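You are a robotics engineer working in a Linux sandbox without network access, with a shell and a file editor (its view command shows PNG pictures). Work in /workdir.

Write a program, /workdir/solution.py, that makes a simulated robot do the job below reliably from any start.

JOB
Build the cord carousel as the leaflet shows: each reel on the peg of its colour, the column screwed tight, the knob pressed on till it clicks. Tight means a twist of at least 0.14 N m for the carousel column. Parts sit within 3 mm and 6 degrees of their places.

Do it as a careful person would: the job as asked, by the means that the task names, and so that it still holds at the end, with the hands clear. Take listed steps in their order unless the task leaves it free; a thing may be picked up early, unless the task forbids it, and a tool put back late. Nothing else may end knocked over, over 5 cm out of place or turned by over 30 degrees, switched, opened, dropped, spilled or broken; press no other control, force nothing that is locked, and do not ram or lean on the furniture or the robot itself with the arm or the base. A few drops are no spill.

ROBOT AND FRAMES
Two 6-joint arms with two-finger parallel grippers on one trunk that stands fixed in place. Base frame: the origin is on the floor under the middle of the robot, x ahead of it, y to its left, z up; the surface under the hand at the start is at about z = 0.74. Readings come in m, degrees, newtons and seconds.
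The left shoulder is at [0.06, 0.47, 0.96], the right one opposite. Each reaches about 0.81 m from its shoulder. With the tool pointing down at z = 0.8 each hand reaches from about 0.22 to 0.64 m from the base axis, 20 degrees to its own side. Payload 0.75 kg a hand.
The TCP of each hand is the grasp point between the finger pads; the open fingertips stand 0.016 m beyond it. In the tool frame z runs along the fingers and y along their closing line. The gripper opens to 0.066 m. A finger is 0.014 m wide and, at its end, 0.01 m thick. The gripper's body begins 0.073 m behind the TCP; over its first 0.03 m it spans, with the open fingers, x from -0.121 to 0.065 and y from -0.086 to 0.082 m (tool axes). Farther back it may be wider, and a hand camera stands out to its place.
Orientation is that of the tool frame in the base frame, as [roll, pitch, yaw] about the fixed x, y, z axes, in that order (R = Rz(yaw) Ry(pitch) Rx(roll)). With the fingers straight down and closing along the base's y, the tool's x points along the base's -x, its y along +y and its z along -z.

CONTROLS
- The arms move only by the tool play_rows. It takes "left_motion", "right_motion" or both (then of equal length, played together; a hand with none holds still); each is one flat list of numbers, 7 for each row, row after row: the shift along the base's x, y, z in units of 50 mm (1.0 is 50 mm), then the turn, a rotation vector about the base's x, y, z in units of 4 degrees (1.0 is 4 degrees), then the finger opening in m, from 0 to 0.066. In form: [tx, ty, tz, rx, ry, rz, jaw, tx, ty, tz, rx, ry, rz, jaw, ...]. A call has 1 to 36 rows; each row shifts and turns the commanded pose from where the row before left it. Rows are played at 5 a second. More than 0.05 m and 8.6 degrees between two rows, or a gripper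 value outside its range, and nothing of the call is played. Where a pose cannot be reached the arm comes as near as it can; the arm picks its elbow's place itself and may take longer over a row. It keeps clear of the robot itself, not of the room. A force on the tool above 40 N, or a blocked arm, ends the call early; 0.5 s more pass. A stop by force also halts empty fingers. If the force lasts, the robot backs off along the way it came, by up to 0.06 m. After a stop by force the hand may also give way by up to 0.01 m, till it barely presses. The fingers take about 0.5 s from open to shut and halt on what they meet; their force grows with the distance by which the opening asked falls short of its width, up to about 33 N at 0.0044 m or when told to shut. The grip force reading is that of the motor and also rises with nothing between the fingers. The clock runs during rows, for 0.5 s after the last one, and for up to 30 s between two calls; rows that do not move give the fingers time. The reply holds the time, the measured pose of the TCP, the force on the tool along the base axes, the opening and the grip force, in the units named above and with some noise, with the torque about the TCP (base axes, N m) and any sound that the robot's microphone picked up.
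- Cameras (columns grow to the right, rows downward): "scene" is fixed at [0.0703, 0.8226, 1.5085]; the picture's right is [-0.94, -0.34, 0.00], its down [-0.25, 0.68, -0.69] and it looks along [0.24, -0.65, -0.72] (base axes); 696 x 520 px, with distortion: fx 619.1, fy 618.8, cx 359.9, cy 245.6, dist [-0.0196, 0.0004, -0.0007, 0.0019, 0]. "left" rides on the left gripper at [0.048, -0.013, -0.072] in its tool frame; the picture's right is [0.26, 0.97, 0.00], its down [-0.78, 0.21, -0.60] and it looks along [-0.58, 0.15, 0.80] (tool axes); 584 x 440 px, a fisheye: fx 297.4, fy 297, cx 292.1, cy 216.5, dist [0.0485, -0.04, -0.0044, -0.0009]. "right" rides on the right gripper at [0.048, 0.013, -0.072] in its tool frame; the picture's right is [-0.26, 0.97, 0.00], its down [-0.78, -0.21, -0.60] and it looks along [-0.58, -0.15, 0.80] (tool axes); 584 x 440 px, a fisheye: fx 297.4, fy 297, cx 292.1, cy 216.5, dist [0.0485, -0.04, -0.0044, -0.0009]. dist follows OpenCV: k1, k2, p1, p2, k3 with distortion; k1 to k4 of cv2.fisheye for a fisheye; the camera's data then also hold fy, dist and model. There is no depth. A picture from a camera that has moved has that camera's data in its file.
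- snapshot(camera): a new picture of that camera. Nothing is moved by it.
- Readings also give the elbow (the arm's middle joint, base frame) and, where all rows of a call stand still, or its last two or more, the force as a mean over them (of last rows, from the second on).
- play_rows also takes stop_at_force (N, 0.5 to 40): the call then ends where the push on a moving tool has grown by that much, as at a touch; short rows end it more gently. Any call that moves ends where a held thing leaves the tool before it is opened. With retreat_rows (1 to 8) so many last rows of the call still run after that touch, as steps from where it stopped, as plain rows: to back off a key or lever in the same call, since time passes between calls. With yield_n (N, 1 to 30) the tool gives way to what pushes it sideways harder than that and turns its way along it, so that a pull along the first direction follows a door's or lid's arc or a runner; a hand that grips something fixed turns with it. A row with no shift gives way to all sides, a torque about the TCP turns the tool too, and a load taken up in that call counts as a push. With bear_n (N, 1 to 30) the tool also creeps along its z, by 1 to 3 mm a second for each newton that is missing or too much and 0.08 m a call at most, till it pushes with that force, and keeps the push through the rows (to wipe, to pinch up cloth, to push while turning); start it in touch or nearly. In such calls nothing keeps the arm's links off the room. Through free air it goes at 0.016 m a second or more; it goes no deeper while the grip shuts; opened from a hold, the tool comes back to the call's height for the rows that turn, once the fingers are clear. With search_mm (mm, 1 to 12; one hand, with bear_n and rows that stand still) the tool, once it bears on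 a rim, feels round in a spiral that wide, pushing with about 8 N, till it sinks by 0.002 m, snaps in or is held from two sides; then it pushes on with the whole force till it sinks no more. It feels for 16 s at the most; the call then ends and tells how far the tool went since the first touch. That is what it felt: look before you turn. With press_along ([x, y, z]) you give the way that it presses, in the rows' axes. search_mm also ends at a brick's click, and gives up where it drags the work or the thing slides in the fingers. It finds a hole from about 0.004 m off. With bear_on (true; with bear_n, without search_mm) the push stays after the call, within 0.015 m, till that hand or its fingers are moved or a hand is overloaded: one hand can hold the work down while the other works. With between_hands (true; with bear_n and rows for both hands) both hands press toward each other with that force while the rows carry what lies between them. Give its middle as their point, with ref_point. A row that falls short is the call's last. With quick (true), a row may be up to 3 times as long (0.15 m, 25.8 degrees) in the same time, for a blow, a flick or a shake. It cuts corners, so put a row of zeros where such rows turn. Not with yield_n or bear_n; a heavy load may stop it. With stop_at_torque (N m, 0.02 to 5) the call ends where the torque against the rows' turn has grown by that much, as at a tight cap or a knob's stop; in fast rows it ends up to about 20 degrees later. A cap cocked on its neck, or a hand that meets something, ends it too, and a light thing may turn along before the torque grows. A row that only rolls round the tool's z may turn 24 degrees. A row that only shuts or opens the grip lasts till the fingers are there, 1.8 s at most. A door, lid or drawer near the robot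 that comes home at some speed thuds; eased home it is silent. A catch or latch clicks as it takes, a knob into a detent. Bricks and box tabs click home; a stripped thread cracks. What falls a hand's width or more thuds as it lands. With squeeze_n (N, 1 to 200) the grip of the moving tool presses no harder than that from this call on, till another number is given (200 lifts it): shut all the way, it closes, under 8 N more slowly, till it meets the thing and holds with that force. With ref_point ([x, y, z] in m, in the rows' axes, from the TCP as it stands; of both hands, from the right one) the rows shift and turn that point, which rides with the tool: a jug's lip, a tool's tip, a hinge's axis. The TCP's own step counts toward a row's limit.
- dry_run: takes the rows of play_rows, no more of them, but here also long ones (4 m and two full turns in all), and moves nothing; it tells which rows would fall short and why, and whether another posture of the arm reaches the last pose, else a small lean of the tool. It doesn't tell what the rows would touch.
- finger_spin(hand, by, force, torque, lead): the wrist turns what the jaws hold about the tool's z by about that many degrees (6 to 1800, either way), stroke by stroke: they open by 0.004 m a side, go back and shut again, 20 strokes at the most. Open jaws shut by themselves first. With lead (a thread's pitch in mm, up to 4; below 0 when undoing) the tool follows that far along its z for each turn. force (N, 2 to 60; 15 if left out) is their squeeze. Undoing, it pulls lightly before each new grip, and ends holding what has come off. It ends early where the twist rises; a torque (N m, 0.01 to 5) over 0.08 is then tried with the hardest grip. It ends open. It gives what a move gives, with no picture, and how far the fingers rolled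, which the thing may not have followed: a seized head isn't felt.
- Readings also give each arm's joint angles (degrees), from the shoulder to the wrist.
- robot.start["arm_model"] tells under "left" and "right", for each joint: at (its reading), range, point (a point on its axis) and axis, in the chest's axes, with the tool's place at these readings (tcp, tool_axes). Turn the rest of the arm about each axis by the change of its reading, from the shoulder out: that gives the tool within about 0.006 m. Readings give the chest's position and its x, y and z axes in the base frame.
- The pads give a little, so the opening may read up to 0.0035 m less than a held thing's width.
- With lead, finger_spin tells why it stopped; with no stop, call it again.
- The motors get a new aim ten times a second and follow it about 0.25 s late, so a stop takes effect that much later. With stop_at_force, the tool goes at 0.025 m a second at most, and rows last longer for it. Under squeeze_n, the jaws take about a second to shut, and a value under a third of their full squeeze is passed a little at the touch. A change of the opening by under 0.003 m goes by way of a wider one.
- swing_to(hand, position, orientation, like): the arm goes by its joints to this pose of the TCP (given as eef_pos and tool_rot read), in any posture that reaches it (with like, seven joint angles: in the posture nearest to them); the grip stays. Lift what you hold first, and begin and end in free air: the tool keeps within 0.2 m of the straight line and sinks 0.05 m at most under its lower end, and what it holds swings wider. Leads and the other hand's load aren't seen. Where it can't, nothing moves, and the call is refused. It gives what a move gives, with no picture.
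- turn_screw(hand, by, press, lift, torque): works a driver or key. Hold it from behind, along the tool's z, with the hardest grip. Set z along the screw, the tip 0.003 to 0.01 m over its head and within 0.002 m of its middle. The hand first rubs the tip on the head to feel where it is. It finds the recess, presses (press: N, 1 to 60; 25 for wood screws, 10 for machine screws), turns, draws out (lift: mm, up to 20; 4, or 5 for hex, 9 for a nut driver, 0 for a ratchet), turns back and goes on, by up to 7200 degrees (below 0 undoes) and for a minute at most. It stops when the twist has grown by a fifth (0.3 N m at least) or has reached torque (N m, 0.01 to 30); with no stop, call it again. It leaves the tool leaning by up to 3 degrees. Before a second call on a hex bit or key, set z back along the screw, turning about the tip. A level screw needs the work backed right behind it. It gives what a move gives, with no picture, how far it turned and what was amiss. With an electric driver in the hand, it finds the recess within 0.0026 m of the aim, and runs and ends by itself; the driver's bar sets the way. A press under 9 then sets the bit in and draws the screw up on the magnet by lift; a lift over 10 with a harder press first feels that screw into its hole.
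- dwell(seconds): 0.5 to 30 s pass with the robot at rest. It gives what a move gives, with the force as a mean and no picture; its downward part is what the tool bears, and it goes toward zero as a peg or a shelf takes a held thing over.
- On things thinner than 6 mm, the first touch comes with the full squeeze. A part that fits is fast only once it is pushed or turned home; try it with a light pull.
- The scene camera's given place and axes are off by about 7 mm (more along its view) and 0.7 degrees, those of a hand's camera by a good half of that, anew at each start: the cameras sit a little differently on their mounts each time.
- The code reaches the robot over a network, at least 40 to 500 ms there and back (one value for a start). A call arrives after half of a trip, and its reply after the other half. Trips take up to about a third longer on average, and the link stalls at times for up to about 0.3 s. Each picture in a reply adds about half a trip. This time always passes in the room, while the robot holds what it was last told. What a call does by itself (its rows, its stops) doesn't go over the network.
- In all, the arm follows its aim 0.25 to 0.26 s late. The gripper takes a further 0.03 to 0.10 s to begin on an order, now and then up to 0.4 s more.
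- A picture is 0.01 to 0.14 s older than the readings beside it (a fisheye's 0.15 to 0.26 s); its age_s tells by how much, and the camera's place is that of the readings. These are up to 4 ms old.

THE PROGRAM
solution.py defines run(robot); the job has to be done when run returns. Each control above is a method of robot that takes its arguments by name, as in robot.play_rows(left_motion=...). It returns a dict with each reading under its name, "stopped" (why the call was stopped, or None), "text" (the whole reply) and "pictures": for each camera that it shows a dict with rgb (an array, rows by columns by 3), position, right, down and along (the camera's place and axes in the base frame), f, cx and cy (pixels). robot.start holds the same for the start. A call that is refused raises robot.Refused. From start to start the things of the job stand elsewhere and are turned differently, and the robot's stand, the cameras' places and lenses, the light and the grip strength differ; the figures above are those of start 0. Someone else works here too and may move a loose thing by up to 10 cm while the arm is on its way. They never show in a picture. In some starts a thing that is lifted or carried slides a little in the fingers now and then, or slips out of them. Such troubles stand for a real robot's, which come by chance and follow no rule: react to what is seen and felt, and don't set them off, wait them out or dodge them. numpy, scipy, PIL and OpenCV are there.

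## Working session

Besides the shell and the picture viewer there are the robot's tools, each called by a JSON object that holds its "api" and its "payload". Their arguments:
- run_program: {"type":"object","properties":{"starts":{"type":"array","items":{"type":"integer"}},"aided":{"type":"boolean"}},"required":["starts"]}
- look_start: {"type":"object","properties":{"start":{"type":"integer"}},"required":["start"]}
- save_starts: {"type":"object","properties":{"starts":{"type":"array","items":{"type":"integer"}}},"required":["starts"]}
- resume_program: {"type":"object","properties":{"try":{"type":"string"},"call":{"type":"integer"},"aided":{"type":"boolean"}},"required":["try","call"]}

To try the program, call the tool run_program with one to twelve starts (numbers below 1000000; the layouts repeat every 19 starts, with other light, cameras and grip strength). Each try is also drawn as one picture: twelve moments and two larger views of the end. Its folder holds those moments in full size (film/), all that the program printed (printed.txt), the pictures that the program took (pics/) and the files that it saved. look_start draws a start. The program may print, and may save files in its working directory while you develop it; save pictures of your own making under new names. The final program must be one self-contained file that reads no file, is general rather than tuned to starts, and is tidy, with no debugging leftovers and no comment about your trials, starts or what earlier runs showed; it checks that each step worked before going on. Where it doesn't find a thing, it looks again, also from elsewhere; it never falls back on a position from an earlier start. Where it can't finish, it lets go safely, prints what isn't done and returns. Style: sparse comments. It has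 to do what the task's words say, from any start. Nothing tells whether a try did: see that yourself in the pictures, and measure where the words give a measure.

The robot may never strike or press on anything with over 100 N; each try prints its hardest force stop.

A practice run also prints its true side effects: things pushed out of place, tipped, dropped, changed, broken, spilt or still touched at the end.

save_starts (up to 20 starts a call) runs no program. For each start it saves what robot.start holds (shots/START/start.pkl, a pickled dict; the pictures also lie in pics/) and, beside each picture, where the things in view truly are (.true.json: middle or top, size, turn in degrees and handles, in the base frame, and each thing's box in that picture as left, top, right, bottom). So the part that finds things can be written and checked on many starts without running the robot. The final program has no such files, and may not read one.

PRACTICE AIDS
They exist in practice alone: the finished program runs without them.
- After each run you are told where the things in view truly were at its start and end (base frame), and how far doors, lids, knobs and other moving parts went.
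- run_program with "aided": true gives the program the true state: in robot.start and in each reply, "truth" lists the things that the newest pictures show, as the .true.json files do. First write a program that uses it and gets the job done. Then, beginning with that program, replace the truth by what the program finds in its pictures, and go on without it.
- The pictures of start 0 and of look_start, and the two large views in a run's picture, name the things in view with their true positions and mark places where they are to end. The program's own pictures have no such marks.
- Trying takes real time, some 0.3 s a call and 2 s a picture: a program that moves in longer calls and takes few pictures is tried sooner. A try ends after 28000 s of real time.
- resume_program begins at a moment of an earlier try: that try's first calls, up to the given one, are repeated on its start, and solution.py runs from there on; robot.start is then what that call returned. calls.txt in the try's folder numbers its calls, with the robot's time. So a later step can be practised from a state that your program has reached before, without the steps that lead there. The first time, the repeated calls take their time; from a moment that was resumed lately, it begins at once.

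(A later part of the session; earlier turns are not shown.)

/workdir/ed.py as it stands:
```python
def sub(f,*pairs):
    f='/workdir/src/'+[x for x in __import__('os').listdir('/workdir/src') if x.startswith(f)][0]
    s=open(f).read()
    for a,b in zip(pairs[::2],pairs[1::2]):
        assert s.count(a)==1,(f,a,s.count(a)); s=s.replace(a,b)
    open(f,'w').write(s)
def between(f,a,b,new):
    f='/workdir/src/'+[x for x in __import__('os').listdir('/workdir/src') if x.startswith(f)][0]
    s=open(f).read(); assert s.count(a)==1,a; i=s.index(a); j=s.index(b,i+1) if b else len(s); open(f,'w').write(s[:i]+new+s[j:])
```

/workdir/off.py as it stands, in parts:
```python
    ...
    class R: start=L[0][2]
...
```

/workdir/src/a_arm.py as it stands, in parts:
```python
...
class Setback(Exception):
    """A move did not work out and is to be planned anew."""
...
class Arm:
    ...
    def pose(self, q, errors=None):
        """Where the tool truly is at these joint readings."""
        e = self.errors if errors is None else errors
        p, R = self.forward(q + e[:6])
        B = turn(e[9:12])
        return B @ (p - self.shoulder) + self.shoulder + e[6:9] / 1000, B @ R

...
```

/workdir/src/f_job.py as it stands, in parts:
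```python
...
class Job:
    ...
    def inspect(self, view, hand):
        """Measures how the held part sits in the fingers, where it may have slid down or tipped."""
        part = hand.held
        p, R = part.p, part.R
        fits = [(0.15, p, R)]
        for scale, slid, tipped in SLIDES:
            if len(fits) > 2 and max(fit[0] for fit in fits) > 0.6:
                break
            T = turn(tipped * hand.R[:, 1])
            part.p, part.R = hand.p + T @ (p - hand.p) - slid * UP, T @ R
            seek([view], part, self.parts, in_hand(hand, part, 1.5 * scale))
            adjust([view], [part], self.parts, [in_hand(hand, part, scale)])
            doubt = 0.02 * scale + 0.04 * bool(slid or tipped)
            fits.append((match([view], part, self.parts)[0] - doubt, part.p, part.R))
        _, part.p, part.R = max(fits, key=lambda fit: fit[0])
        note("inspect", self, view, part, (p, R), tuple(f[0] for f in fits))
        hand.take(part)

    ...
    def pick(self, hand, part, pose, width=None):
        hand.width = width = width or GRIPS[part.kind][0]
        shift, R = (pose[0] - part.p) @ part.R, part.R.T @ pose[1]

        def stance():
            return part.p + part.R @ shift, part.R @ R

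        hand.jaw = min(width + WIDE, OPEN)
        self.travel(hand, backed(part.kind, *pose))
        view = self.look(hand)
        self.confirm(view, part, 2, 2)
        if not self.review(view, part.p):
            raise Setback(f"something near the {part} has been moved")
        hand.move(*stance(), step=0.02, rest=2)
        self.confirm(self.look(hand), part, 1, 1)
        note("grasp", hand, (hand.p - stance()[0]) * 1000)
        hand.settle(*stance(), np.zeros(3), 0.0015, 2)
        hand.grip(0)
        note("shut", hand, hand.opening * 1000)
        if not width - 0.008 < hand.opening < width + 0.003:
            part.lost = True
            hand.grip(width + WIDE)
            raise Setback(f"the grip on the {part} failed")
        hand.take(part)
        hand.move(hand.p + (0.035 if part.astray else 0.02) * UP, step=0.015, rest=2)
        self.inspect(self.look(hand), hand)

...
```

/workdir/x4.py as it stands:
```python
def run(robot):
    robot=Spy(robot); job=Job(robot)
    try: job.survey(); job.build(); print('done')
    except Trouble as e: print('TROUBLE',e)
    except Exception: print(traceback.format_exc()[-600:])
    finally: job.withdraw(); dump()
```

```bash
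cd /workdir; cat mos.py ins.py; sed -n '/79 181 drop/,/111 258/p' runs/035_start1/notes.txt | cut -c1-170; sed -n '/131 390/,/173 524/p' runs/035_start14/notes.txt | cut -c1-220; python mos.py 035_start1 33 34 35 36 37 40
```

```text
import pickle,sys,cv2,numpy as np
L=pickle.load(open(f'runs/{sys.argv[1]}/log.pkl','rb'))
P=[e for e in L if e[0]=='snapshot']
ims=[]
for k in map(int,sys.argv[2:]):
    p=list(P[k-1][2]['pictures'].values())[0]; im=cv2.imdecode(p['rgb'],1)[...,::-1].copy(); cv2.putText(im,f'p{k}',(8,24),0,0.8,(0,0,255),2); ims.append(im)
while len(ims)%3: ims.append(ims[0]*0)
cv2.imwrite('mos.png',np.vstack([np.hstack(ims[i:i+3]) for i in range(0,len(ims),3)]))
import sys,glob,re,collections
import numpy as np
stat=collections.Counter(); ends=collections.defaultdict(list)
for d in sorted(sum((glob.glob(f'runs/{a}*') for a in sys.argv[1:]),[])):
    part=None; seq=[]
    def flush():
        global seq
        if seq:
            kind=part.split()[-1] if 'turn' not in part else part.split()[0]
            bad=any(s[0]=='F' or s[3]-s[4]>5.5 and s[3]>3 or s[5]>14 and kind!='knob' for s in seq)
            stat[kind,bad]+=1; ends[kind].append(seq[-1][3])
            if bad and kind!='knob': print(d[5:],part,' '.join((f'F({s[1]},{s[2]},{s[3]})' if s[0]=='F' else f'({s[1]},{s[2]},{s[3]}>{s[4]:.0f} {s[5]:.0f}N)') for s in seq)[:330])
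        seq=[]
    for l in open(d+'/notes.txt'):
        w=l.split()
        if w[2]=='plan': flush(); part=re.match(r'.* plan (.*?) (\(|None)',l).group(1)
        n=[float(x) for x in re.findall(r'-?\d+\.?\d*',l.split(' ',3)[3])] if len(w)>3 else []
        if w[2]=='settled': flush()
        if w[2]=='down': seq.append(('D',*n[:4],n[6]))
        if w[2]=='felt': seq.append(('F',*n[:3],0,0))
    flush()
print(sorted(stat.items()))
for k,v in ends.items(): print(k,np.percentile(v,[0,10,50,90,100]).round(1))
79 181 drop column 1 1 inf None None
79 181 relay column 11.0 [264. -88. 740.] [] right -42
82 199 sight p33 column [-0.5 -1.3 -0.8] [0.  0.  0.1] (0.69, 147.0)
84 201 sight p34 column [-0.2  0.2  0.1] [-0.1 -0.1  0. ] (0.78, 101.0)
84 201 grasp right [ 2.  -2.1 -1.3]
87 206 shut right 10.9
89 208 inspect p35 column [-9.7 -0.3 -3. ] [0.1 1.6 0.1] (0.15, 0.14, -0.11, 0.1, 0.04, 0.1, 0.1, 0.2, 0.18, 0.12)
91 216 inspect p36 column [23.9 -2.6 18.9] [ 1.9 11.3  1.3] (0.15, 0.07, 0.01, -0.02, -0.02, 0.28, 0.04, 0.17, 0.14, 0.08)
93 220 set right [-0.3  0.7  0.7]
96 224 sight p37 column [-2.3 -1.   0. ] [0. 0. 0.] (0.03, 83.0)
96 224 setback the column is not where it should be
102 236 find column [(0.73, array([281.9, -76.4, 740. ])), (-0.28, array([ 297.1, -248.1,  740. ])), (-0.47, array([483.8, 180.5, 740. ]))]
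102 236 found p40 column [18.1 10.8 -0. ] [0. 0. 0.] 0.0 False
105 252 sight p41 knob [-0.8  1.7  0. ] [0. 0. 0.] (0.75, 91.0)
107 254 sight p42 knob [-0.2  0.1  0. ] [0. 0. 0.] (0.65, 119.0)
107 254 grasp left [-0.1  1.5 -2.2]
109 257 shut left 32.6
111 258 inspect p43 knob [ 0.1  0.5 -1.3] [-0.2  2.2  0.2] (0.15, 0.69, 0.66)
131 390 sight p52 knob [ 3.  -0.7  1.8] [-0.1  0.1  6.1] (0.26, 96.0)
131 390 setback the knob is not where it should be
137 406 find knob [(0.33, array([483.1, 391.8, 740. ])), (-1.82, array([763. , 343.6, 740. ])), (-1.96, array([337.2, 142.9, 740. ]))]
137 406 hunt 0.76 [487.  393.4 757.1] 90.83
143 436 close 0.69 [487.5 393.4 755.3] 55.8
143 436 found p58 knob [ 8.4 13.6  4.3] [0. 0. 0.] 58.57 True
143 436 relay knob 5.4 [534. 362. 740.] [] left 23
145 461 sight p59 knob [-3.9  0.9  5.4] [ 3.7 14.5  0.5] (0.74, 91.0)
146 464 ! play_rows None left hand out of reach, approached as far as the arm can: row 8 (row 8: joint 2 at its end (1 is at the shoulder); short by 0.004 m and 1.0 degrees)
147 466 setback the left arm was held up: out of reach
147 466 relay knob 8.4 [552. 290. 740.] [] left 36
149 472 sight p60 knob [0.1 0.3 4. ] [2.1 8.2 0.1] (0.8, 90.0)
150 474 ! play_rows None left hand out of reach, approached as far as the arm can: row 5 (row 5: joint 2 at its end (1 is at the shoulder); short by 0.007 m and 1.0 degrees)
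151 476 setback the left arm was held up: out of reach
151 476 relay knob 10.2 [552. 290. 740.] [] left 47
153 484 sight p61 knob [-0.  -0.1  0.7] [0.2 1.  0.2] (0.81, 88.0)
155 486 sight p62 knob [-0.1 -0.4  2.3] [1.1 4.5 0.4] (0.75, 114.0)
155 486 grasp left [ 0.  -0.3  0.4]
156 489 shut left 32.4
158 491 inspect p63 knob [-0.2  0.3 -0.1] [-0.   2.1  0. ] (0.15, 0.67, 0.64)
160 497 inspect p64 knob [ 1.2 -0.4 -2.3] [ 0.1  2.4 -0.2] (0.15, 0.75, 0.71)
162 501 set left [ 2.5 -0.6  1.1]
165 505 sight p65 knob [ 0.4 -1.4  0. ] [0. 0. 0.] (0.84, 100.0)
168 517 sight p66 teal reel [-0.6  0.1  0. ] [0. 0. 0.] (0.82, 164.0)
170 520 sight p67 teal reel [-0.2 -0.   0. ] [0. 0. 0.] (0.85, 157.0)
170 520 grasp left [0.2 0.9 0.2]
171 523 shut left 47.0
173 524 inspect p68 teal reel [-0.4  1.6 -1.5] [ 0.1 -2.4  0.1] (0.15, 0.79, 0.74)
```

View /workdir/mos.png

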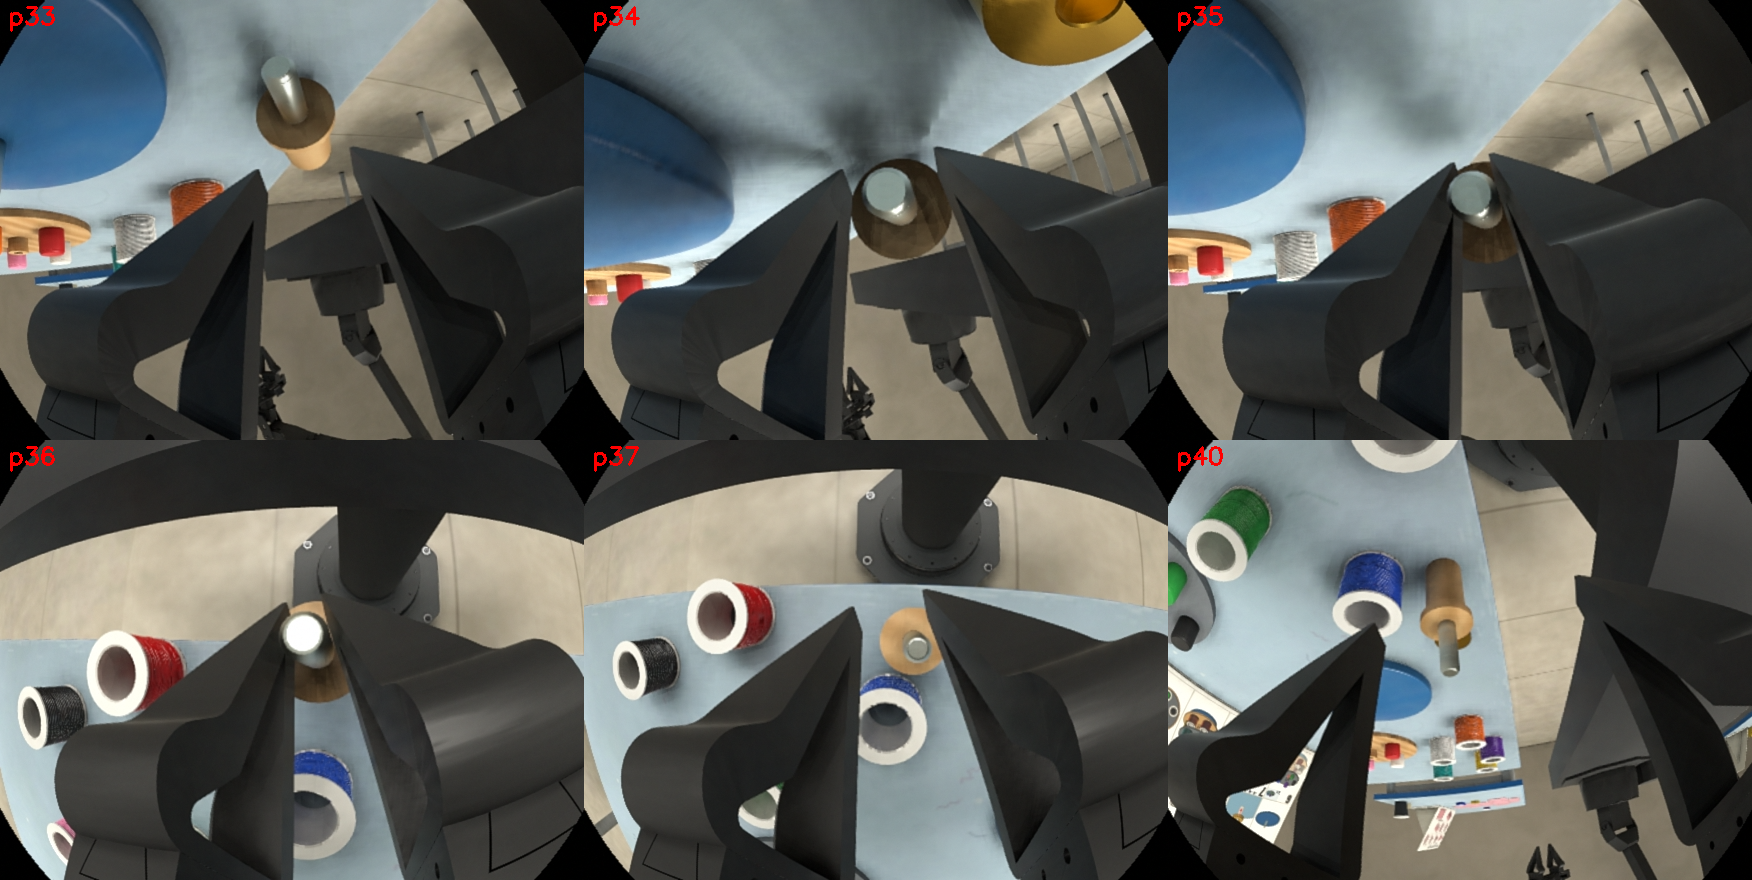

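```bash
cd /workdir; grep inspect runs/02[2589]_*/notes.txt runs/032*/notes.txt runs/033*/notes.txt runs/034*/notes.txt | python -c "
import sys,re,collections
import numpy as np
A=collections.defaultdict(list)
for l in sys.stdin:
    m=re.search(r'\(([^)]*)\)\s*$',l); v=[float(x) for x in m.group(1).split(',') if x.strip()]
    A[re.search(r'p\d+ (?:\w+ )?(reel|ring|turntable|column|knob)',l).group(1)].append(max(v))
    if max(v)<0.42: print(l[5:190].rstrip())
for k,v in A.items(): print(k,len(v),np.percentile(v,[0,2,10,50]))
"
```

```text
022_start111/notes.txt:241 452 inspect p75 column [-0.   0.2 -0.1] [-0.1  0.   0. ] (0.39, 0.37)
022_start112/notes.txt:238 423 inspect p73 column [ 1.  -0.   0.1] [ 0.2  0.8 -0. ] (0.4, 0.36)
022_start112/notes.txt:241 426 inspect p74 column [-0.3 -0.4 -0.1] [ 0.1 -0.4 -0. ] (0.4, 0.37)
022_start116/notes.txt:235 440 inspect p74 column [ 0.3  0.2 -0.3] [-0.2 -0.   0. ] (0.41, 0.37)
022_start117/notes.txt:211 440 inspect p68 column [ 0.3 -0.5  0.4] [ 0.2  0.  -0. ] (0.37, 0.33)
022_start118/notes.txt:235 408 inspect p76 column [ 0.1 -0.2  0.2] [0.  0.2 0. ] (0.4, 0.36)
022_start118/notes.txt:238 412 inspect p77 column [ 0.2 -0.1  0.1] [-0.1  0.1  0. ] (0.39, 0.35)
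025_start122/notes.txt:378 703 inspect p87 green reel [ 3.8 -0.6 10.1] [-0.1 -4.5  0. ] (0.31, 0.36)
025_start123/notes.txt:198 399 inspect p60 pink reel [2.7 1.4 1. ] [-1.2  3.1  0.7] (0.25, 0.21)
025_start123/notes.txt:236 473 inspect p69 pink reel [  3.   -0.1 -14.7] [-1.2  4.8  0.9] (0.32, 0.39)
025_start123/notes.txt:315 621 inspect p91 column [ 0.2 -0.2  0.1] [ 0.1  0.1 -0.1] (0.39, 0.36)
025_start125/notes.txt:224 420 inspect p73 column [ 0.7 -0.2 -0.2] [ 0.1  0.2 -0. ] (0.38, 0.34)
025_start130/notes.txt:470 865 inspect p110 purple reel [ 5.5 -1.  13.9] [  2.6 -10.8  -0.7] (0.15, 0.31)
028_start135/notes.txt:237 494 inspect p74 column [ 0.4 -0.3 -0.2] [ 0.  -0.2 -0. ] (0.29, 0.23, 0.17, 0.01, 0.18, 0.29, 0.22, 0.01, 0.25)
028_start136/notes.txt:209 386 inspect p68 column [ 0.1 -0.2  0.1] [0.2 0.  0. ] (0.39, 0.36, 0.21, 0.16, 0.32, 0.34, 0.31, 0.09, 0.13)
028_start136/notes.txt:212 390 inspect p69 column [ 0.  -0.4 -0.1] [ 0.1 -0.1  0. ] (0.36, 0.32, 0.28, 0.09, 0.24, 0.28, 0.24, 0.07, 0.15)
028_start137/notes.txt:234 466 inspect p73 column [-0.1 -0.6 -0.1] [ 0.4 -0.1  0. ] (0.38, 0.33, 0.29, 0.11, 0.14, 0.27, 0.2, 0.11, 0.12)
028_start137/notes.txt:237 470 inspect p74 column [-0.1  0.5  0.5] [-0.3  0.2 -0. ] (0.39, 0.32, 0.24, -0.05, 0.26, 0.28, 0.17, 0.19, 0.18)
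028_start138/notes.txt:226 433 inspect p73 column [-0.3 -0.4  0.1] [ 0.1 -0.1 -0. ] (0.4, 0.36, 0.32, 0.2, 0.33, 0.26, 0.25, 0.15, 0.34)
028_start140/notes.txt:219 424 inspect p69 column [ 0.2  0.1 -0.2] [-0.1  0.1  0. ] (0.38, 0.34, 0.29, 0.24, 0.21, 0.27, 0.29, 0.09, 0.09)
028_start143/notes.txt:220 417 inspect p69 column [2.2 0.4 0.1] [-0.2  1.9  0. ] (0.37, 0.34, 0.3, 0.14, 0.29, 0.16, 0.3, 0.06, 0.35)
028_start144/notes.txt:213 402 inspect p68 column [ 1.3 -0.3 -0.4] [ 0.   0.9 -0. ] (0.41, 0.37, 0.33, 0.15, 0.33, 0.33, 0.2, 0.19, 0.17)
028_start144/notes.txt:216 406 inspect p69 column [1.2 0.2 0. ] [ 0.1  0.7 -0. ] (0.4, 0.36, 0.32, 0.18, 0.25, 0.32, 0.3, 0.12, 0.03)
029_start150/notes.txt:246 523 inspect p77 column [0.2 0.3 0. ] [ 0.1  0.  -0. ] (0.39, 0.36, 0.32, 0.14, 0.3, 0.2, 0.14, 0.16, 0.03)
029_start150/notes.txt:249 527 inspect p78 column [ 0.  -0.3  0.2] [ 0.  0. -0.] (0.37, 0.33, 0.3, 0.13, 0.2, 0.29, 0.16, 0.15, 0.03)
029_start151/notes.txt:257 488 inspect p78 column [ 0.  -0.5  0.6] [ 0.3  0.  -0. ] (0.41, 0.35, 0.32, 0.25, 0.32, 0.2, 0.29, 0.11, 0.25)
029_start152/notes.txt:323 586 inspect p108 column [ 0.5 -0.2  0.4] [0.  0.2 0. ] (0.4, 0.32, 0.27, 0.04, 0.28, 0.35, 0.28, 0.26, 0.26)
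029_start154/notes.txt:239 535 inspect p75 column [-0.6  0.2 -0.4] [-0.2 -0.2  0. ] (0.41, 0.37, 0.33, 0.08, 0.24, 0.2, 0.25, 0.15, 0.3)
029_start163/notes.txt:211 511 inspect p68 column [ 0.3  0.1 -0.1] [ 0.  -0.2 -0. ] (0.41, 0.38, 0.33, 0.11, 0.33, 0.29, 0.32, 0.13, 0.14)
029_start164/notes.txt:221 479 inspect p74 column [ 0.3 -0.1  0. ] [ 0.1  1.1 -0. ] (0.4, 0.35, 0.32, 0.24, 0.29, 0.32, 0.32, 0.18, 0.11)
032_start206/notes.txt:252 518 inspect p77 column [ 0.2  0.5 -0. ] [-0. -0.  0.] (0.4, 0.35, 0.29, 0.19, 0.27, 0.28, 0.16, 0.07, -0.1)
034_start6/notes.txt:126 275 inspect p45 knob [-7.5  6.3  3.9] [  0.5 -10.4   0.5] (0.04, 0.1, -0.04, 0.11, 0.03, 0.06, 0.08, 0.09, 0.09)
ring 156 [0.6  0.61 0.65 0.73]
turntable 210 [0.55 0.63 0.66 0.71]
reel 1626 [0.25 0.55 0.63 0.7 ]
column 201 [0.29 0.37 0.4  0.56]
knob 175 [0.11   0.5148 0.58   0.66  ]
```

```bash
cd /workdir; sed -n 330,600p src/c_see.py
```

```text
    field = edge_field(cv2.remap(view.image, uv, None, cv2.INTER_LINEAR), 1.0, 40) * seen
    z = np.arange(-n, n + 1) + 1j * np.arange(-n, n + 1)[:, None]
    ring = sum(np.exp(-((abs(z) - r / CELL) / 0.8) ** 2) for r in radii)
    ring, angle = ring / ring.sum(), 2 * np.angle(z)
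    layers = [cv2.filter2D(layer, -1, ring * weight, borderType=cv2.BORDER_CONSTANT)
              for layer, weight in ((field.real, np.cos(angle)), (field.imag, np.sin(angle)), (seen, 1))]
    out[:, 8 * rows.start:8 * rows.stop, 8 * cols.start:8 * cols.stop] = layers[0] + layers[1], layers[2]
    return out


def peaks(score, count, least, apart):
    found, score = [], score.copy()
    while len(found) < count and score.max() > least:
        i, j = np.unravel_index(score.argmax(), score.shape)
        found.append(GRID[i, j])
        cv2.circle(score, (int(j), int(i)), int(apart / CELL), 0, -1)
    return found


def flanged(view, centre):
    """Whether a white ring with a darker hole, like a reel's top, shows round this point."""
    a = np.radians(np.arange(0, 360, 20))
    ring, hole = (view.at(view.image, view.project(centre + r * np.c_[np.cos(a), np.sin(a), 0 * a])).min(1)
                  for r in (0.0203, 0.009))
    bright = np.percentile(view.image[view.clear].min(1), 70)
    return np.percentile(ring, 25) > max(1.12 * np.median(hole), 0.97 * bright)


def rough_calibration(views, hands):
    """Finds joint zeros under which the pictures agree on where the reels stand."""
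    top, rays, owner = TABLE + CIRCLES["reel"][0], [], []
    for v, view in enumerate(views):
        votes, share = circle_votes(view, "reel")
        for xy in peaks(votes / np.maximum(share, 0.8), 10, 0.35, 0.05):
            if flanged(view, np.array([*xy, top])):
                rays.append(([*xy, top] - view.p) @ view.R)
                owner.append(v)
    if len(rays) < 12:
        raise Trouble("the reels are not to be seen")
    rays, owner = np.array(rays), np.array(owner)

    def spots(x):
        cameras = [v.hand.camera(v.q, np.r_[x.reshape(2, 9)[hands.index(v.hand)] * ARM_SPREAD[:9], np.zeros(9)])
                   for v in views]
        p, R = (np.array(c)[owner] for c in zip(*cameras))
        d = np.einsum("nij,nj->ni", R, rays)
        return p[:, :2] + d[:, :2] * ((top - p[:, 2]) / d[:, 2])[:, None]

    x = np.zeros(18)
    for scale in (0.03, 0.02, 0.012, 0.007, 0.004, 0.003):
        s = spots(x)
        gaps = norm(s[:, None] - s, axis=2)
        i, j = np.nonzero((gaps < min(0.06, 5 * scale)) & (owner[:, None] < owner))
        weight = 1 / np.hypot(gaps[i, j], scale)[:, None]

        def misfit(x):
            s = spots(x)
            return np.r_[((s[i] - s[j]) * weight).ravel(), 0.5 * x]

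        x = least_squares(misfit, x, max_nfev=4).x
    for hand, e in zip(hands, x.reshape(2, 9)):
        hand.errors = np.r_[e * ARM_SPREAD[:9], np.zeros(9)]
    for view in views:
        view.place()


# Shares of red and green, and brightness, relative to the table.
TINTS = {"red": (0.62, 0.19, -0.14), "orange": (0.6, 0.27, -0.1), "yellow": (0.5, 0.39, -0.06),
         "pink": (0.45, 0.25, -0.04), "white": (0.37, 0.33, -0.01), "green": (0.26, 0.48, -0.14),
         "teal": (0.17, 0.43, -0.1), "blue": (0.2, 0.27, -0.11), "purple": (0.35, 0.22, -0.11),
         "black": (0.36, 0.33, -0.2), "foot": (0.21, 0.34, -0.07), "ring": (0.51, 0.37, -0.06),
         "large": (0.46, 0.33, -0.02), "small": (0.35, 0.33, -0.06), "column": (0.44, 0.33, -0.08),
         "knob": (0.61, 0.19, -0.12)}
# Where a colour is read: a radius, and one height for a top face or several for a side.
PATCHES = {"reel": (0.0245, 0.012, 0.02, 0.028, 0.036), "ring": (0.0125, 0.01), "knob": (0.0168, 0.02, 0.026, 0.032),
           "column": (0.0142, 0.01, 0.02, 0.03), "foot": (0.05, 0.018), "large": (0.035, 0.008),
           "small": (0.035, 0.008), "peg": (0.007, 0.034)}


def tint(views, kind, p, R, scene):
    radius, *heights = PATCHES[kind]
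    a, z = (g.ravel() for g in np.meshgrid(np.radians(np.arange(0, 360, 15)), heights))
    out = np.c_[np.cos(a), np.sin(a), 0 * a] @ R.T
    points, colours = p + radius * out + z[:, None] * R[:, 2], []
    for view in views:
        ray = view.p - points
        seen = view.sees(points, scene) & (norm(ray, axis=1) < 0.5)
        if len(heights) > 1:
            seen &= (ray * out).sum(1) > 0.2 * norm(ray, axis=1)
        colours.extend(view.at(view.image, view.project(points[seen])) / view.hand.table_colour + 0.03)
    if len(colours) < 6:
        return None
    colour = np.median(colours, 0)
    return np.r_[colour[:2] / colour.sum(), 0.15 * np.log(colour.mean()) - 0.06 * (kind == "peg")]


def unlike(seen, name):
    return 0.0 if seen is None else norm((seen - TINTS[name]) * [1, 1.5, 0.7])


def name_colours(tints, names):
    order = linear_sum_assignment([[unlike(t, name) for name in names] for t in tints])[1]
    return [names[k] for k in order]


def grade(views, part, scene):
    """The match of edges, less what scant evidence and a wrong colour speak against it."""
    views = best_views(views, part, 6)
    seen = tint(views, part.kind, part.p, part.R, scene)
    names = [part.kind] if part.kind != "reel" else [part.colour] if part.colour else TIERS["large"] + TIERS["small"]
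    merit, count = match(views, part, scene)
    return merit - 6 / (count + 10) - 6 * max(0, min(unlike(seen, name) for name in names) - 0.06)


def best_views(views, part, count):
    a = np.radians(np.arange(0, 360, 30))
    rim = part.p + np.c_[part.radius * np.cos(a), part.radius * np.sin(a), part.height * (np.arange(12) % 2)] @ part.R.T
    return sorted(views, key=lambda v: -v.at(v.clear, v.project(rim)).mean() ** 2 / norm(v.p - part.p))[:count]


def proposals(views, model, scene, count):
    """Likely places of a part that stands upright at the model's height, as (grade, part), the best first."""
    votes, share = sum(circle_votes(view, model.kind, model.p[2]) for view in views)
    score = votes / (np.maximum(share, 0.5) + 0.2)
    for other in scene:
        if abs(other.p[2] - model.p[2]) < 0.02 and not other.astray:
            score[norm(GRID - other.p[:2], axis=2) < other.radius + model.radius - 0.006] = 0
    found = []
    for xy in peaks(score, count, 0.2, model.radius):
        part = model.placed([*xy, model.p[2]])
        near = best_views(views, part, 4)
        spin(near[:2], part, [part])
        seek(near, part, scene + [part], sliding(part, 2, 2))
        found.append((grade(views, part, scene + [part]), part))
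    return sorted(found, key=lambda f: -f[0])


def likeness(view, part):
    """For each pixel: how much of a patch of the part's size round it has the part's colour."""
    colour = cv2.GaussianBlur(view.image, (0, 0), 1.5) / view.hand.table_colour + 0.03
    seen = np.dstack([colour[..., :2] / colour.sum(2, keepdims=True), 0.15 * np.log(colour.mean(2))])
    own, table = (norm((seen - shade) * [1, 1.5, 0.4], axis=2)
                  for shade in (TINTS[part.colour or part.kind], (1 / 3, 1 / 3, -0.02)))
    like = np.exp(-(own / 0.06) ** 2) * (own < table) * view.clear
    return cv2.GaussianBlur(like.astype(np.float32), (0, 0), 500 * part.radius)


class Clues:
    """What some pictures tell of a lost part: its colour, and the edges that no known part accounts for."""

    def __init__(self, views, part, scene):
        self.views, self.part = views, part
        self.likes, self.fields = [likeness(view, part) for view in views], []
        for view in views:
            fresh = np.ones(view.clear.shape, np.uint8)
            for u, v in view.outline(scene, scene, 2)[1].round().astype(int).tolist():
                cv2.circle(fresh, (u, v), 2, 0, -1)
            self.fields.append({blur: view.field(blur) * fresh for blur in (1.0, 2.0, 3.0)})

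    def colour(self, middles):
        total, count = 0, 0.5
        for view, like in zip(self.views, self.likes):
            uv = view.project(middles)
            seen = view.at(view.clear, uv) & (norm(middles - view.p, axis=1) < 0.45)
            total, count = total + seen * view.at(like, uv), count + seen
        return total / count

    def merit(self, middles, R, blur):
        part, total, count = self.part, 0, 25
        p = middles - part.height / 2 * R[..., 2]
        for view, field in zip(self.views, self.fields):
            points, along, shows = contour(part.kind, np.einsum("ni,nij->nj", view.p - p, R), 0.004 + part.radius / 8)
            to_view = R.transpose(0, 2, 1) @ view.R
            points = points @ to_view + ((p - view.p) @ view.R)[:, None]
            uv = view.pixels(points)
            d = (view.pixels(points + 1e-4 * along @ to_view) - uv) @ [1, -1j]
            shows &= view.at(view.clear, uv) & (norm(p - view.p, axis=1) < 0.45)[:, None]
            total = total - (shows * (view.at(field[blur], uv) * d / (d.conj() + 1e-12)).real).sum(1)
            count = count + shows.sum(1)
        return total / count + 0.2 * self.colour(middles)


def beneath(points, scene):
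    """The height of whatever stands under these points."""
    tops = np.full(GRID.shape[:2], TABLE, np.float32)
    for x, y, r, z in sorted(Room(scene, 1).posts, key=lambda post: post[3]):
        cv2.circle(tops, (((y, x) - GRID[0, 0, ::-1]) / CELL).astype(int).tolist(), max(int(r / CELL) - 2, 0), z, -1)
    i, j = np.moveaxis(((points[..., :2] - GRID[0, 0]) / CELL).astype(int), -1, 0)
    return tops[np.clip(i, 0, len(tops) - 1), np.clip(j, 0, tops.shape[1] - 1)]


def hunt(views, part, scene, cells, near, reach, count=50000):
    """Likely poses of a part that may lie anyhow on the table or on other parts, as (grade, part), the best first."""
    rng, half, clues = np.random.default_rng(0), part.height / 2, Clues(views, part, scene)
    cells = np.c_[cells, beneath(cells, scene) + min(part.radius, half)]
    weight = (clues.colour(cells) ** 3 + 0.002) * np.exp(-norm((cells - near)[:, :2], axis=1) / reach)
    middles = cells[rng.choice(len(cells), count, p=weight / weight.sum())] + rng.uniform(-0.0025, 0.0025, (count, 3))
    leans = rng.uniform(0, 30, count) if part.kind in TIERS else rng.choice([0, 90, 90, 90, 25, 50, 75, 105], count)
    R = Rotation.from_euler("yz", np.c_[leans, rng.uniform(0, 360, count)], degrees=True).as_matrix()
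    hull = np.array([rz(a) @ [r, 0, z - half] for a in range(0, 360, 30)
                     for r, z in POSTS[part.kind] + [(SHAPE[part.kind][:2, 0].max(), 0)]]) @ R.transpose(0, 2, 1)
    middles[:, 2] = (beneath(middles[:, None] + hull, scene) - hull[..., 2]).max(1)
    merits = np.concatenate([clues.merit(middles[k:k + 2000], R[k:k + 2000], 3.0) for k in range(0, count, 2000)])
    merits -= 0.03 * norm((middles - near)[:, :2], axis=1) / reach
    found = []
    for _ in range(10):
        k = merits.argmax()
        alike = (norm((middles - middles[k])[:, :2], axis=1) < 0.02) & (R[..., 2] @ R[k, :, 2] > 0.85)
        best = np.argsort(-np.where(alike, merits, -9))[:30]
        merits[alike], m, A = -9, middles[best], R[best]
        for step, blur in ((0.004, 3.0), (0.003, 2.0), (0.002, 2.0), (0.001, 1.0), (0.0005, 1.0)):
            shift, tip = step * rng.normal(size=(2, 750, 3)) * (np.arange(750) >= 30)[:, None]
            m = np.resize(m, (750, 3)) + shift
            A = Rotation.from_rotvec(tip / max(part.radius, 0.03)).as_matrix() @ np.resize(A, (750, 3, 3))
            best = np.argsort(-clues.merit(m, A, blur))[:30]
            m, A = m[best], A[best]
        twin = part.placed(m[0] - half * A[0, :, 2], A[0])
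        spin(views, twin, scene + [twin])
        adjust(views, [twin], scene + [twin], [sliding(twin, 3)])
        found.append((grade(views, twin, scene + [twin]), twin))
    return sorted(found, key=lambda f: -f[0])


def spin(views, part, scene, loyalty=0.0):
    """Turns a turntable about its axis to where its pegs and their colours match best."""
    def merit(angle, colours):
        part.R = R @ rz(angle)
        misfits = [unlike(tint(views, kind, p, part.R, scene), name)
                   for (kind, p), name in zip(part.pieces()[-5:], colours)]
        return match(views, part, scene)[0] - sum(misfits) + loyalty * (angle == 0)

    if part.kind in TIERS:
        for angles, colours in [(range(-36, 36, 4), [])] + [(range(0, 360, 72), part.pegs)] * bool(part.pegs):
            R = part.R
            part.R = R @ rz(max(angles, key=lambda angle: merit(angle, colours)))


def read_scene(views, hands):
    """Calibrates both arms and finds every part."""
    rough_calibration(views, hands)
    table = np.array([(x, y, TABLE) for x in np.arange(0.3, 0.6, 0.02) for y in np.arange(-0.3, 0.5, 0.02)])
    parts = []
    for kinds in (["reel"], ["foot", "small", "large"], ["ring", "column", "knob"]):
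        for hand in hands:
            hand.table_colour = np.median(np.vstack([v.at(v.image, v.project(table[v.sees(table, parts)]))
                                                     for v in views if v.hand is hand]), 0)
        for kind in kinds:
            count = 10 if kind == "reel" else 1
            best = proposals(views, Part(kind, TABLE * UP), parts, count + 3)[:count]
            found = [part for merit, part in best if merit > 0.3]
            if len(found) < count:
                raise Trouble(f"no {kind} found" if count == 1 else "a reel is missing")
            parts += found
        adjust(views, parts, parts, [sliding(part, 10, 5) for part in parts], hands,
               (2.5, 1.5) if "ring" in kinds else (6, 4, 3))
        for view in views:
            view.mask()
    reels = parts[:10]
    tints = [tint(views, "reel", reel.p, reel.R, parts) for reel in reels]
    for reel, seen, colour in zip(reels, tints, name_colours(tints, TIERS["large"] + TIERS["small"])):
        reel.colour = colour
        if seen is None or unlike(seen, colour) > 0.12:
            raise Trouble(f"the {reel} is not to be made out")
    for part in parts:
        if part.kind in TIERS:
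            tints = [tint(views, "peg", part.peg(k), part.R, parts) for k in range(5)]
            part.pegs = name_colours(tints, TIERS[part.kind])
    return parts
```

```bash
cd /workdir; export OMP_NUM_THREADS=1; python - <<'EOF'
from ed import *
sub('f','fits = [(0.15, p, R)]','fits = [(0.32, p, R)]',
'''        shift, R = (pose[0] - part.p) @ part.R, part.R.T @ pose[1]
''','''        shift, R, axis = (pose[0] - part.p) @ part.R, part.R.T @ pose[1], part.R[:, 2]
''',
'''            raise Setback(f"something near the {part} has been moved")
''','''            raise Setback(f"something near the {part} has been moved")
        if part.R[:, 2] @ axis < 0.99:
            raise Setback(f"the {part} lies differently than it seemed")
''')
EOF
(python t21.py 0 > o0n.txt 2>&1 &); python t21.py 1 > o1n.txt 2>&1; sleep 20; cat o0n.txt o1n.txt | cut -c1-330
```

```text
Still running in the background as job /tmp/bash_jobs.1000/61327bd3fe89 (pid 4067).
```

```bash
cd /workdir; cat o0n.txt o1n.txt | cut -c1-330; echo; cat o0.txt o1.txt | cut -d' ' -f1,2 | tr '\n' ' '; ps aux | grep "t2[15].py" | grep -v grep
```

```text
0 113 rin:l0 [gre 0 l0] [blu 0 l0] lar:l0 red:l8 ora:l0 yel:l0 pin:r36(13.1) [pin 0 r0] pin:l0 whi:l0 col:l0 S:l0/280 sma:r30 gre:l0 tea:l0 blu:l8 pur:l0 bla:l16 kno:l23
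2 97 rin:l0 lar:l0 red:r0 ora:l-10 yel:l16 pin:r0 whi:l8 [gre 1 r0] col:r8 S:l0/280 sma:r0 gre:r0 tea:l0 blu:r30 pur:l16 bla:r8 kno:l16
4 92 rin:l0 [col 0 l0] lar:l0 red:r8 ora:l0 yel:l8 pin:r16 whi:l0 col:l0 S:l0/280 sma:r8 gre:l16 tea:l8 blu:r30 pur:l0 bla:r0 kno:l23
6 83 rin:l23 [whi 0 r0] lar:l0 red:l23 ora:l0 yel:l0 pin:r8 whi:l8 [col 3 l23] col:l0 S:l0/280 sma:r23 gre:l8 tea:l16 blu:r36(11.0) [blu 0 r0] blu:l8 pur:l0 bla:r16 kno:l0
8 94 rin:l8 [ora 2 l-20] lar:l0 red:r16 ora:l0 yel:l-20 pin:r8 whi:l0 col:l47(12.9) S:l0/280 sma:r16 gre:r16 tea:l8 blu:r23 pur:l-10 bla:r16 kno:l23
10 96 rin:r16 [whi 1 l-10] lar:l0 red:r8 ora:l0 yel:l0 pin:r0 whi:l-10 col:l8 S:l0/280 sma:r16 gre:l23 tea:l-10 blu:r8 pur:l0 bla:r8 kno:r16
12 84 rin:l16 [red 0 l0] lar:l0 red:l0 ora:l0 yel:l0 pin:- [pin 1 r0] pin:l8 whi:l0 col:l23 S:l0/280 sma:l23 gre:l0 tea:l0 blu:r36(9.8) pur:l0 bla:l0 kno:l0
14 103 rin:l0 lar:l8 red:l8 ora:l0 yel:l0 pin:r36(9.1) whi:l0 [col 2 l16] col:l0 S:l0/280 sma:- [sma 18 r30 B1] [blu 2 r8] sma:- [sma 14 r30] sma:l30 gre:l8 tea:l0 blu:l0 pur:l0 bla:- [bla 0 r0] bla:l8 kno:l-20
16 72 rin:l8 [col 0 r0] lar:l8 red:r0 ora:l0 yel:l-10 pin:r0 whi:l16 col:r0 S:l0/280 sma:r8 gre:r16 tea:l0 blu:r0 pur:l16 bla:r8 kno:r23
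1 89 rin:l0 lar:l0 red:r23 ora:l0 yel:l8 pin:- [pin 0 r0] pin:l0 whi:l0 col:r42(10.5) S:l0/280 sma:r30 gre:r16 tea:l8 blu:l16 pur:l0 bla:r36(12.4) [bla 0 r0] bla:l8 kno:l23
3 93 rin:l8 [ora 0 l0] lar:l0 red:l16 ora:l0 yel:l0 pin:r36(8.0) whi:l0 col:l0 S:l0/280 sma:l42(11.1) [sma 4 r16] sma:l16 gre:l0 tea:l0 blu:r52(16.0) [blu 0 r0] blu:l0 pur:l0 bla:l8 kno:l30
5 121 rin:l0 [ora 0 l0] lar:l0 red:l16 ora:l0 yel:l0 pin:r16 whi:l0 [col 4 l23] col:l0 S:l0/280 sma:r30 gre:l8 tea:l8 blu:l47(14.1) [blu 1 r8] blu:l0 pur:l0 bla:r16 kno:l36(7.8)
7 108 rin:l42(13.4) [ora 0 l0] [bla 1 l-10] lar:l0 red:r23 ora:l0 yel:l0 pin:l16 whi:l8 col:l30 S:l0/280 sma:r42(11.2) [sma 7 r16] sma:l23 gre:l-10 tea:l0 blu:l0 pur:l0 bla:l0 kno:l30
9 102 rin:l8 [kno 8 l30] lar:l8 red:r8 ora:l23 yel:l8 pin:r36(7.9) whi:l0 col:r30 S:l0/280 sma:r30 gre:l23 tea:l8 blu:r23 pur:l23 bla:- [bla 4 r0] bla:l23 kno:l8
11 94 rin:l0 lar:l0 red:r16 ora:l23 yel:l0 pin:l36(8.1) whi:l0 col:l16 S:l0/280 sma:r36(8.1) gre:l0 tea:l-20 blu:r23 pur:l-10 bla:- [bla 0 r0] bla:l0 kno:l-10
13 70 rin:l30 lar:l8 red:r23 ora:l23 yel:l16 pin:r8 whi:l0 col:r0 S:r0/280 sma:r0 gre:r16 tea:l8 blu:r0 pur:l23 bla:r23 kno:l16
15 95 rin:l8 [whi 0 l0] lar:l0 red:l16 ora:l0 yel:l0 pin:l36(7.8) whi:l0 col:l0 S:l0/280 sma:r42(12.5) gre:l30(12.6) [gre 3 r23] gre:l8 tea:l0 blu:r52(17.7) [blu 4 r23] blu:l8 pur:l0 bla:l0 kno:l30(6.4)
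17 92 rin:l36(9.0) lar:l16 red:r16 ora:l23 yel:l30(10.6) [yel 4 l0] yel:r23 pin:r36(13.7) [pin 3 r0] pin:l23 whi:l8 col:l16 S:l23/100 sma:r30 gre:r16 tea:l36(7.7) blu:- [blu 3 r0] blu:l23 pur:l8 bla:r16 kno:l23
```

```bash
cd /workdir; sleep 45; tail -1 o0n.txt | cut -c1-300; cp -r src src_v5; cat src/*.py dev.py x4.py > solution.py; df -h . | tail -1; du -sh runs; cat rep.sh
```

```text
16 72 rin:l8 [col 0 r0] lar:l8 red:r0 ora:l0 yel:l-10 pin:r0 whi:l16 col:r0 S:l0/280 sma:r8 gre:r16 tea:l0 blu:r0 pur:l16 bla:r8 kno:r23
/dev/vda        252G  2.9G   79G   4% /
1.4G	runs
cd /workdir; date; n=${1:-$(ls runs | tail -1 | cut -c1-3)}
for d in runs/$n*; do echo == $d $(tail -1 $d/printed.txt | cut -c1-100); grep -E " (!|setback|felt|drop|found|lay${2}) " $d/notes.txt | grep -v -E 'heard: snap|thud' | sed 's/; the commanded pose.*//; s/found p\([0-9]*\) \([a-z ]*\)\[\([^]]*\)\] \[[^]]*\]/found p\1 \2[\3]/; s/setback the //; s/ is not where it should be/ GONE/; s/ slipped out of the fingers/ SLIP/' | cut -c1-130; grep twists $d/notes.txt | tail -1; done
```

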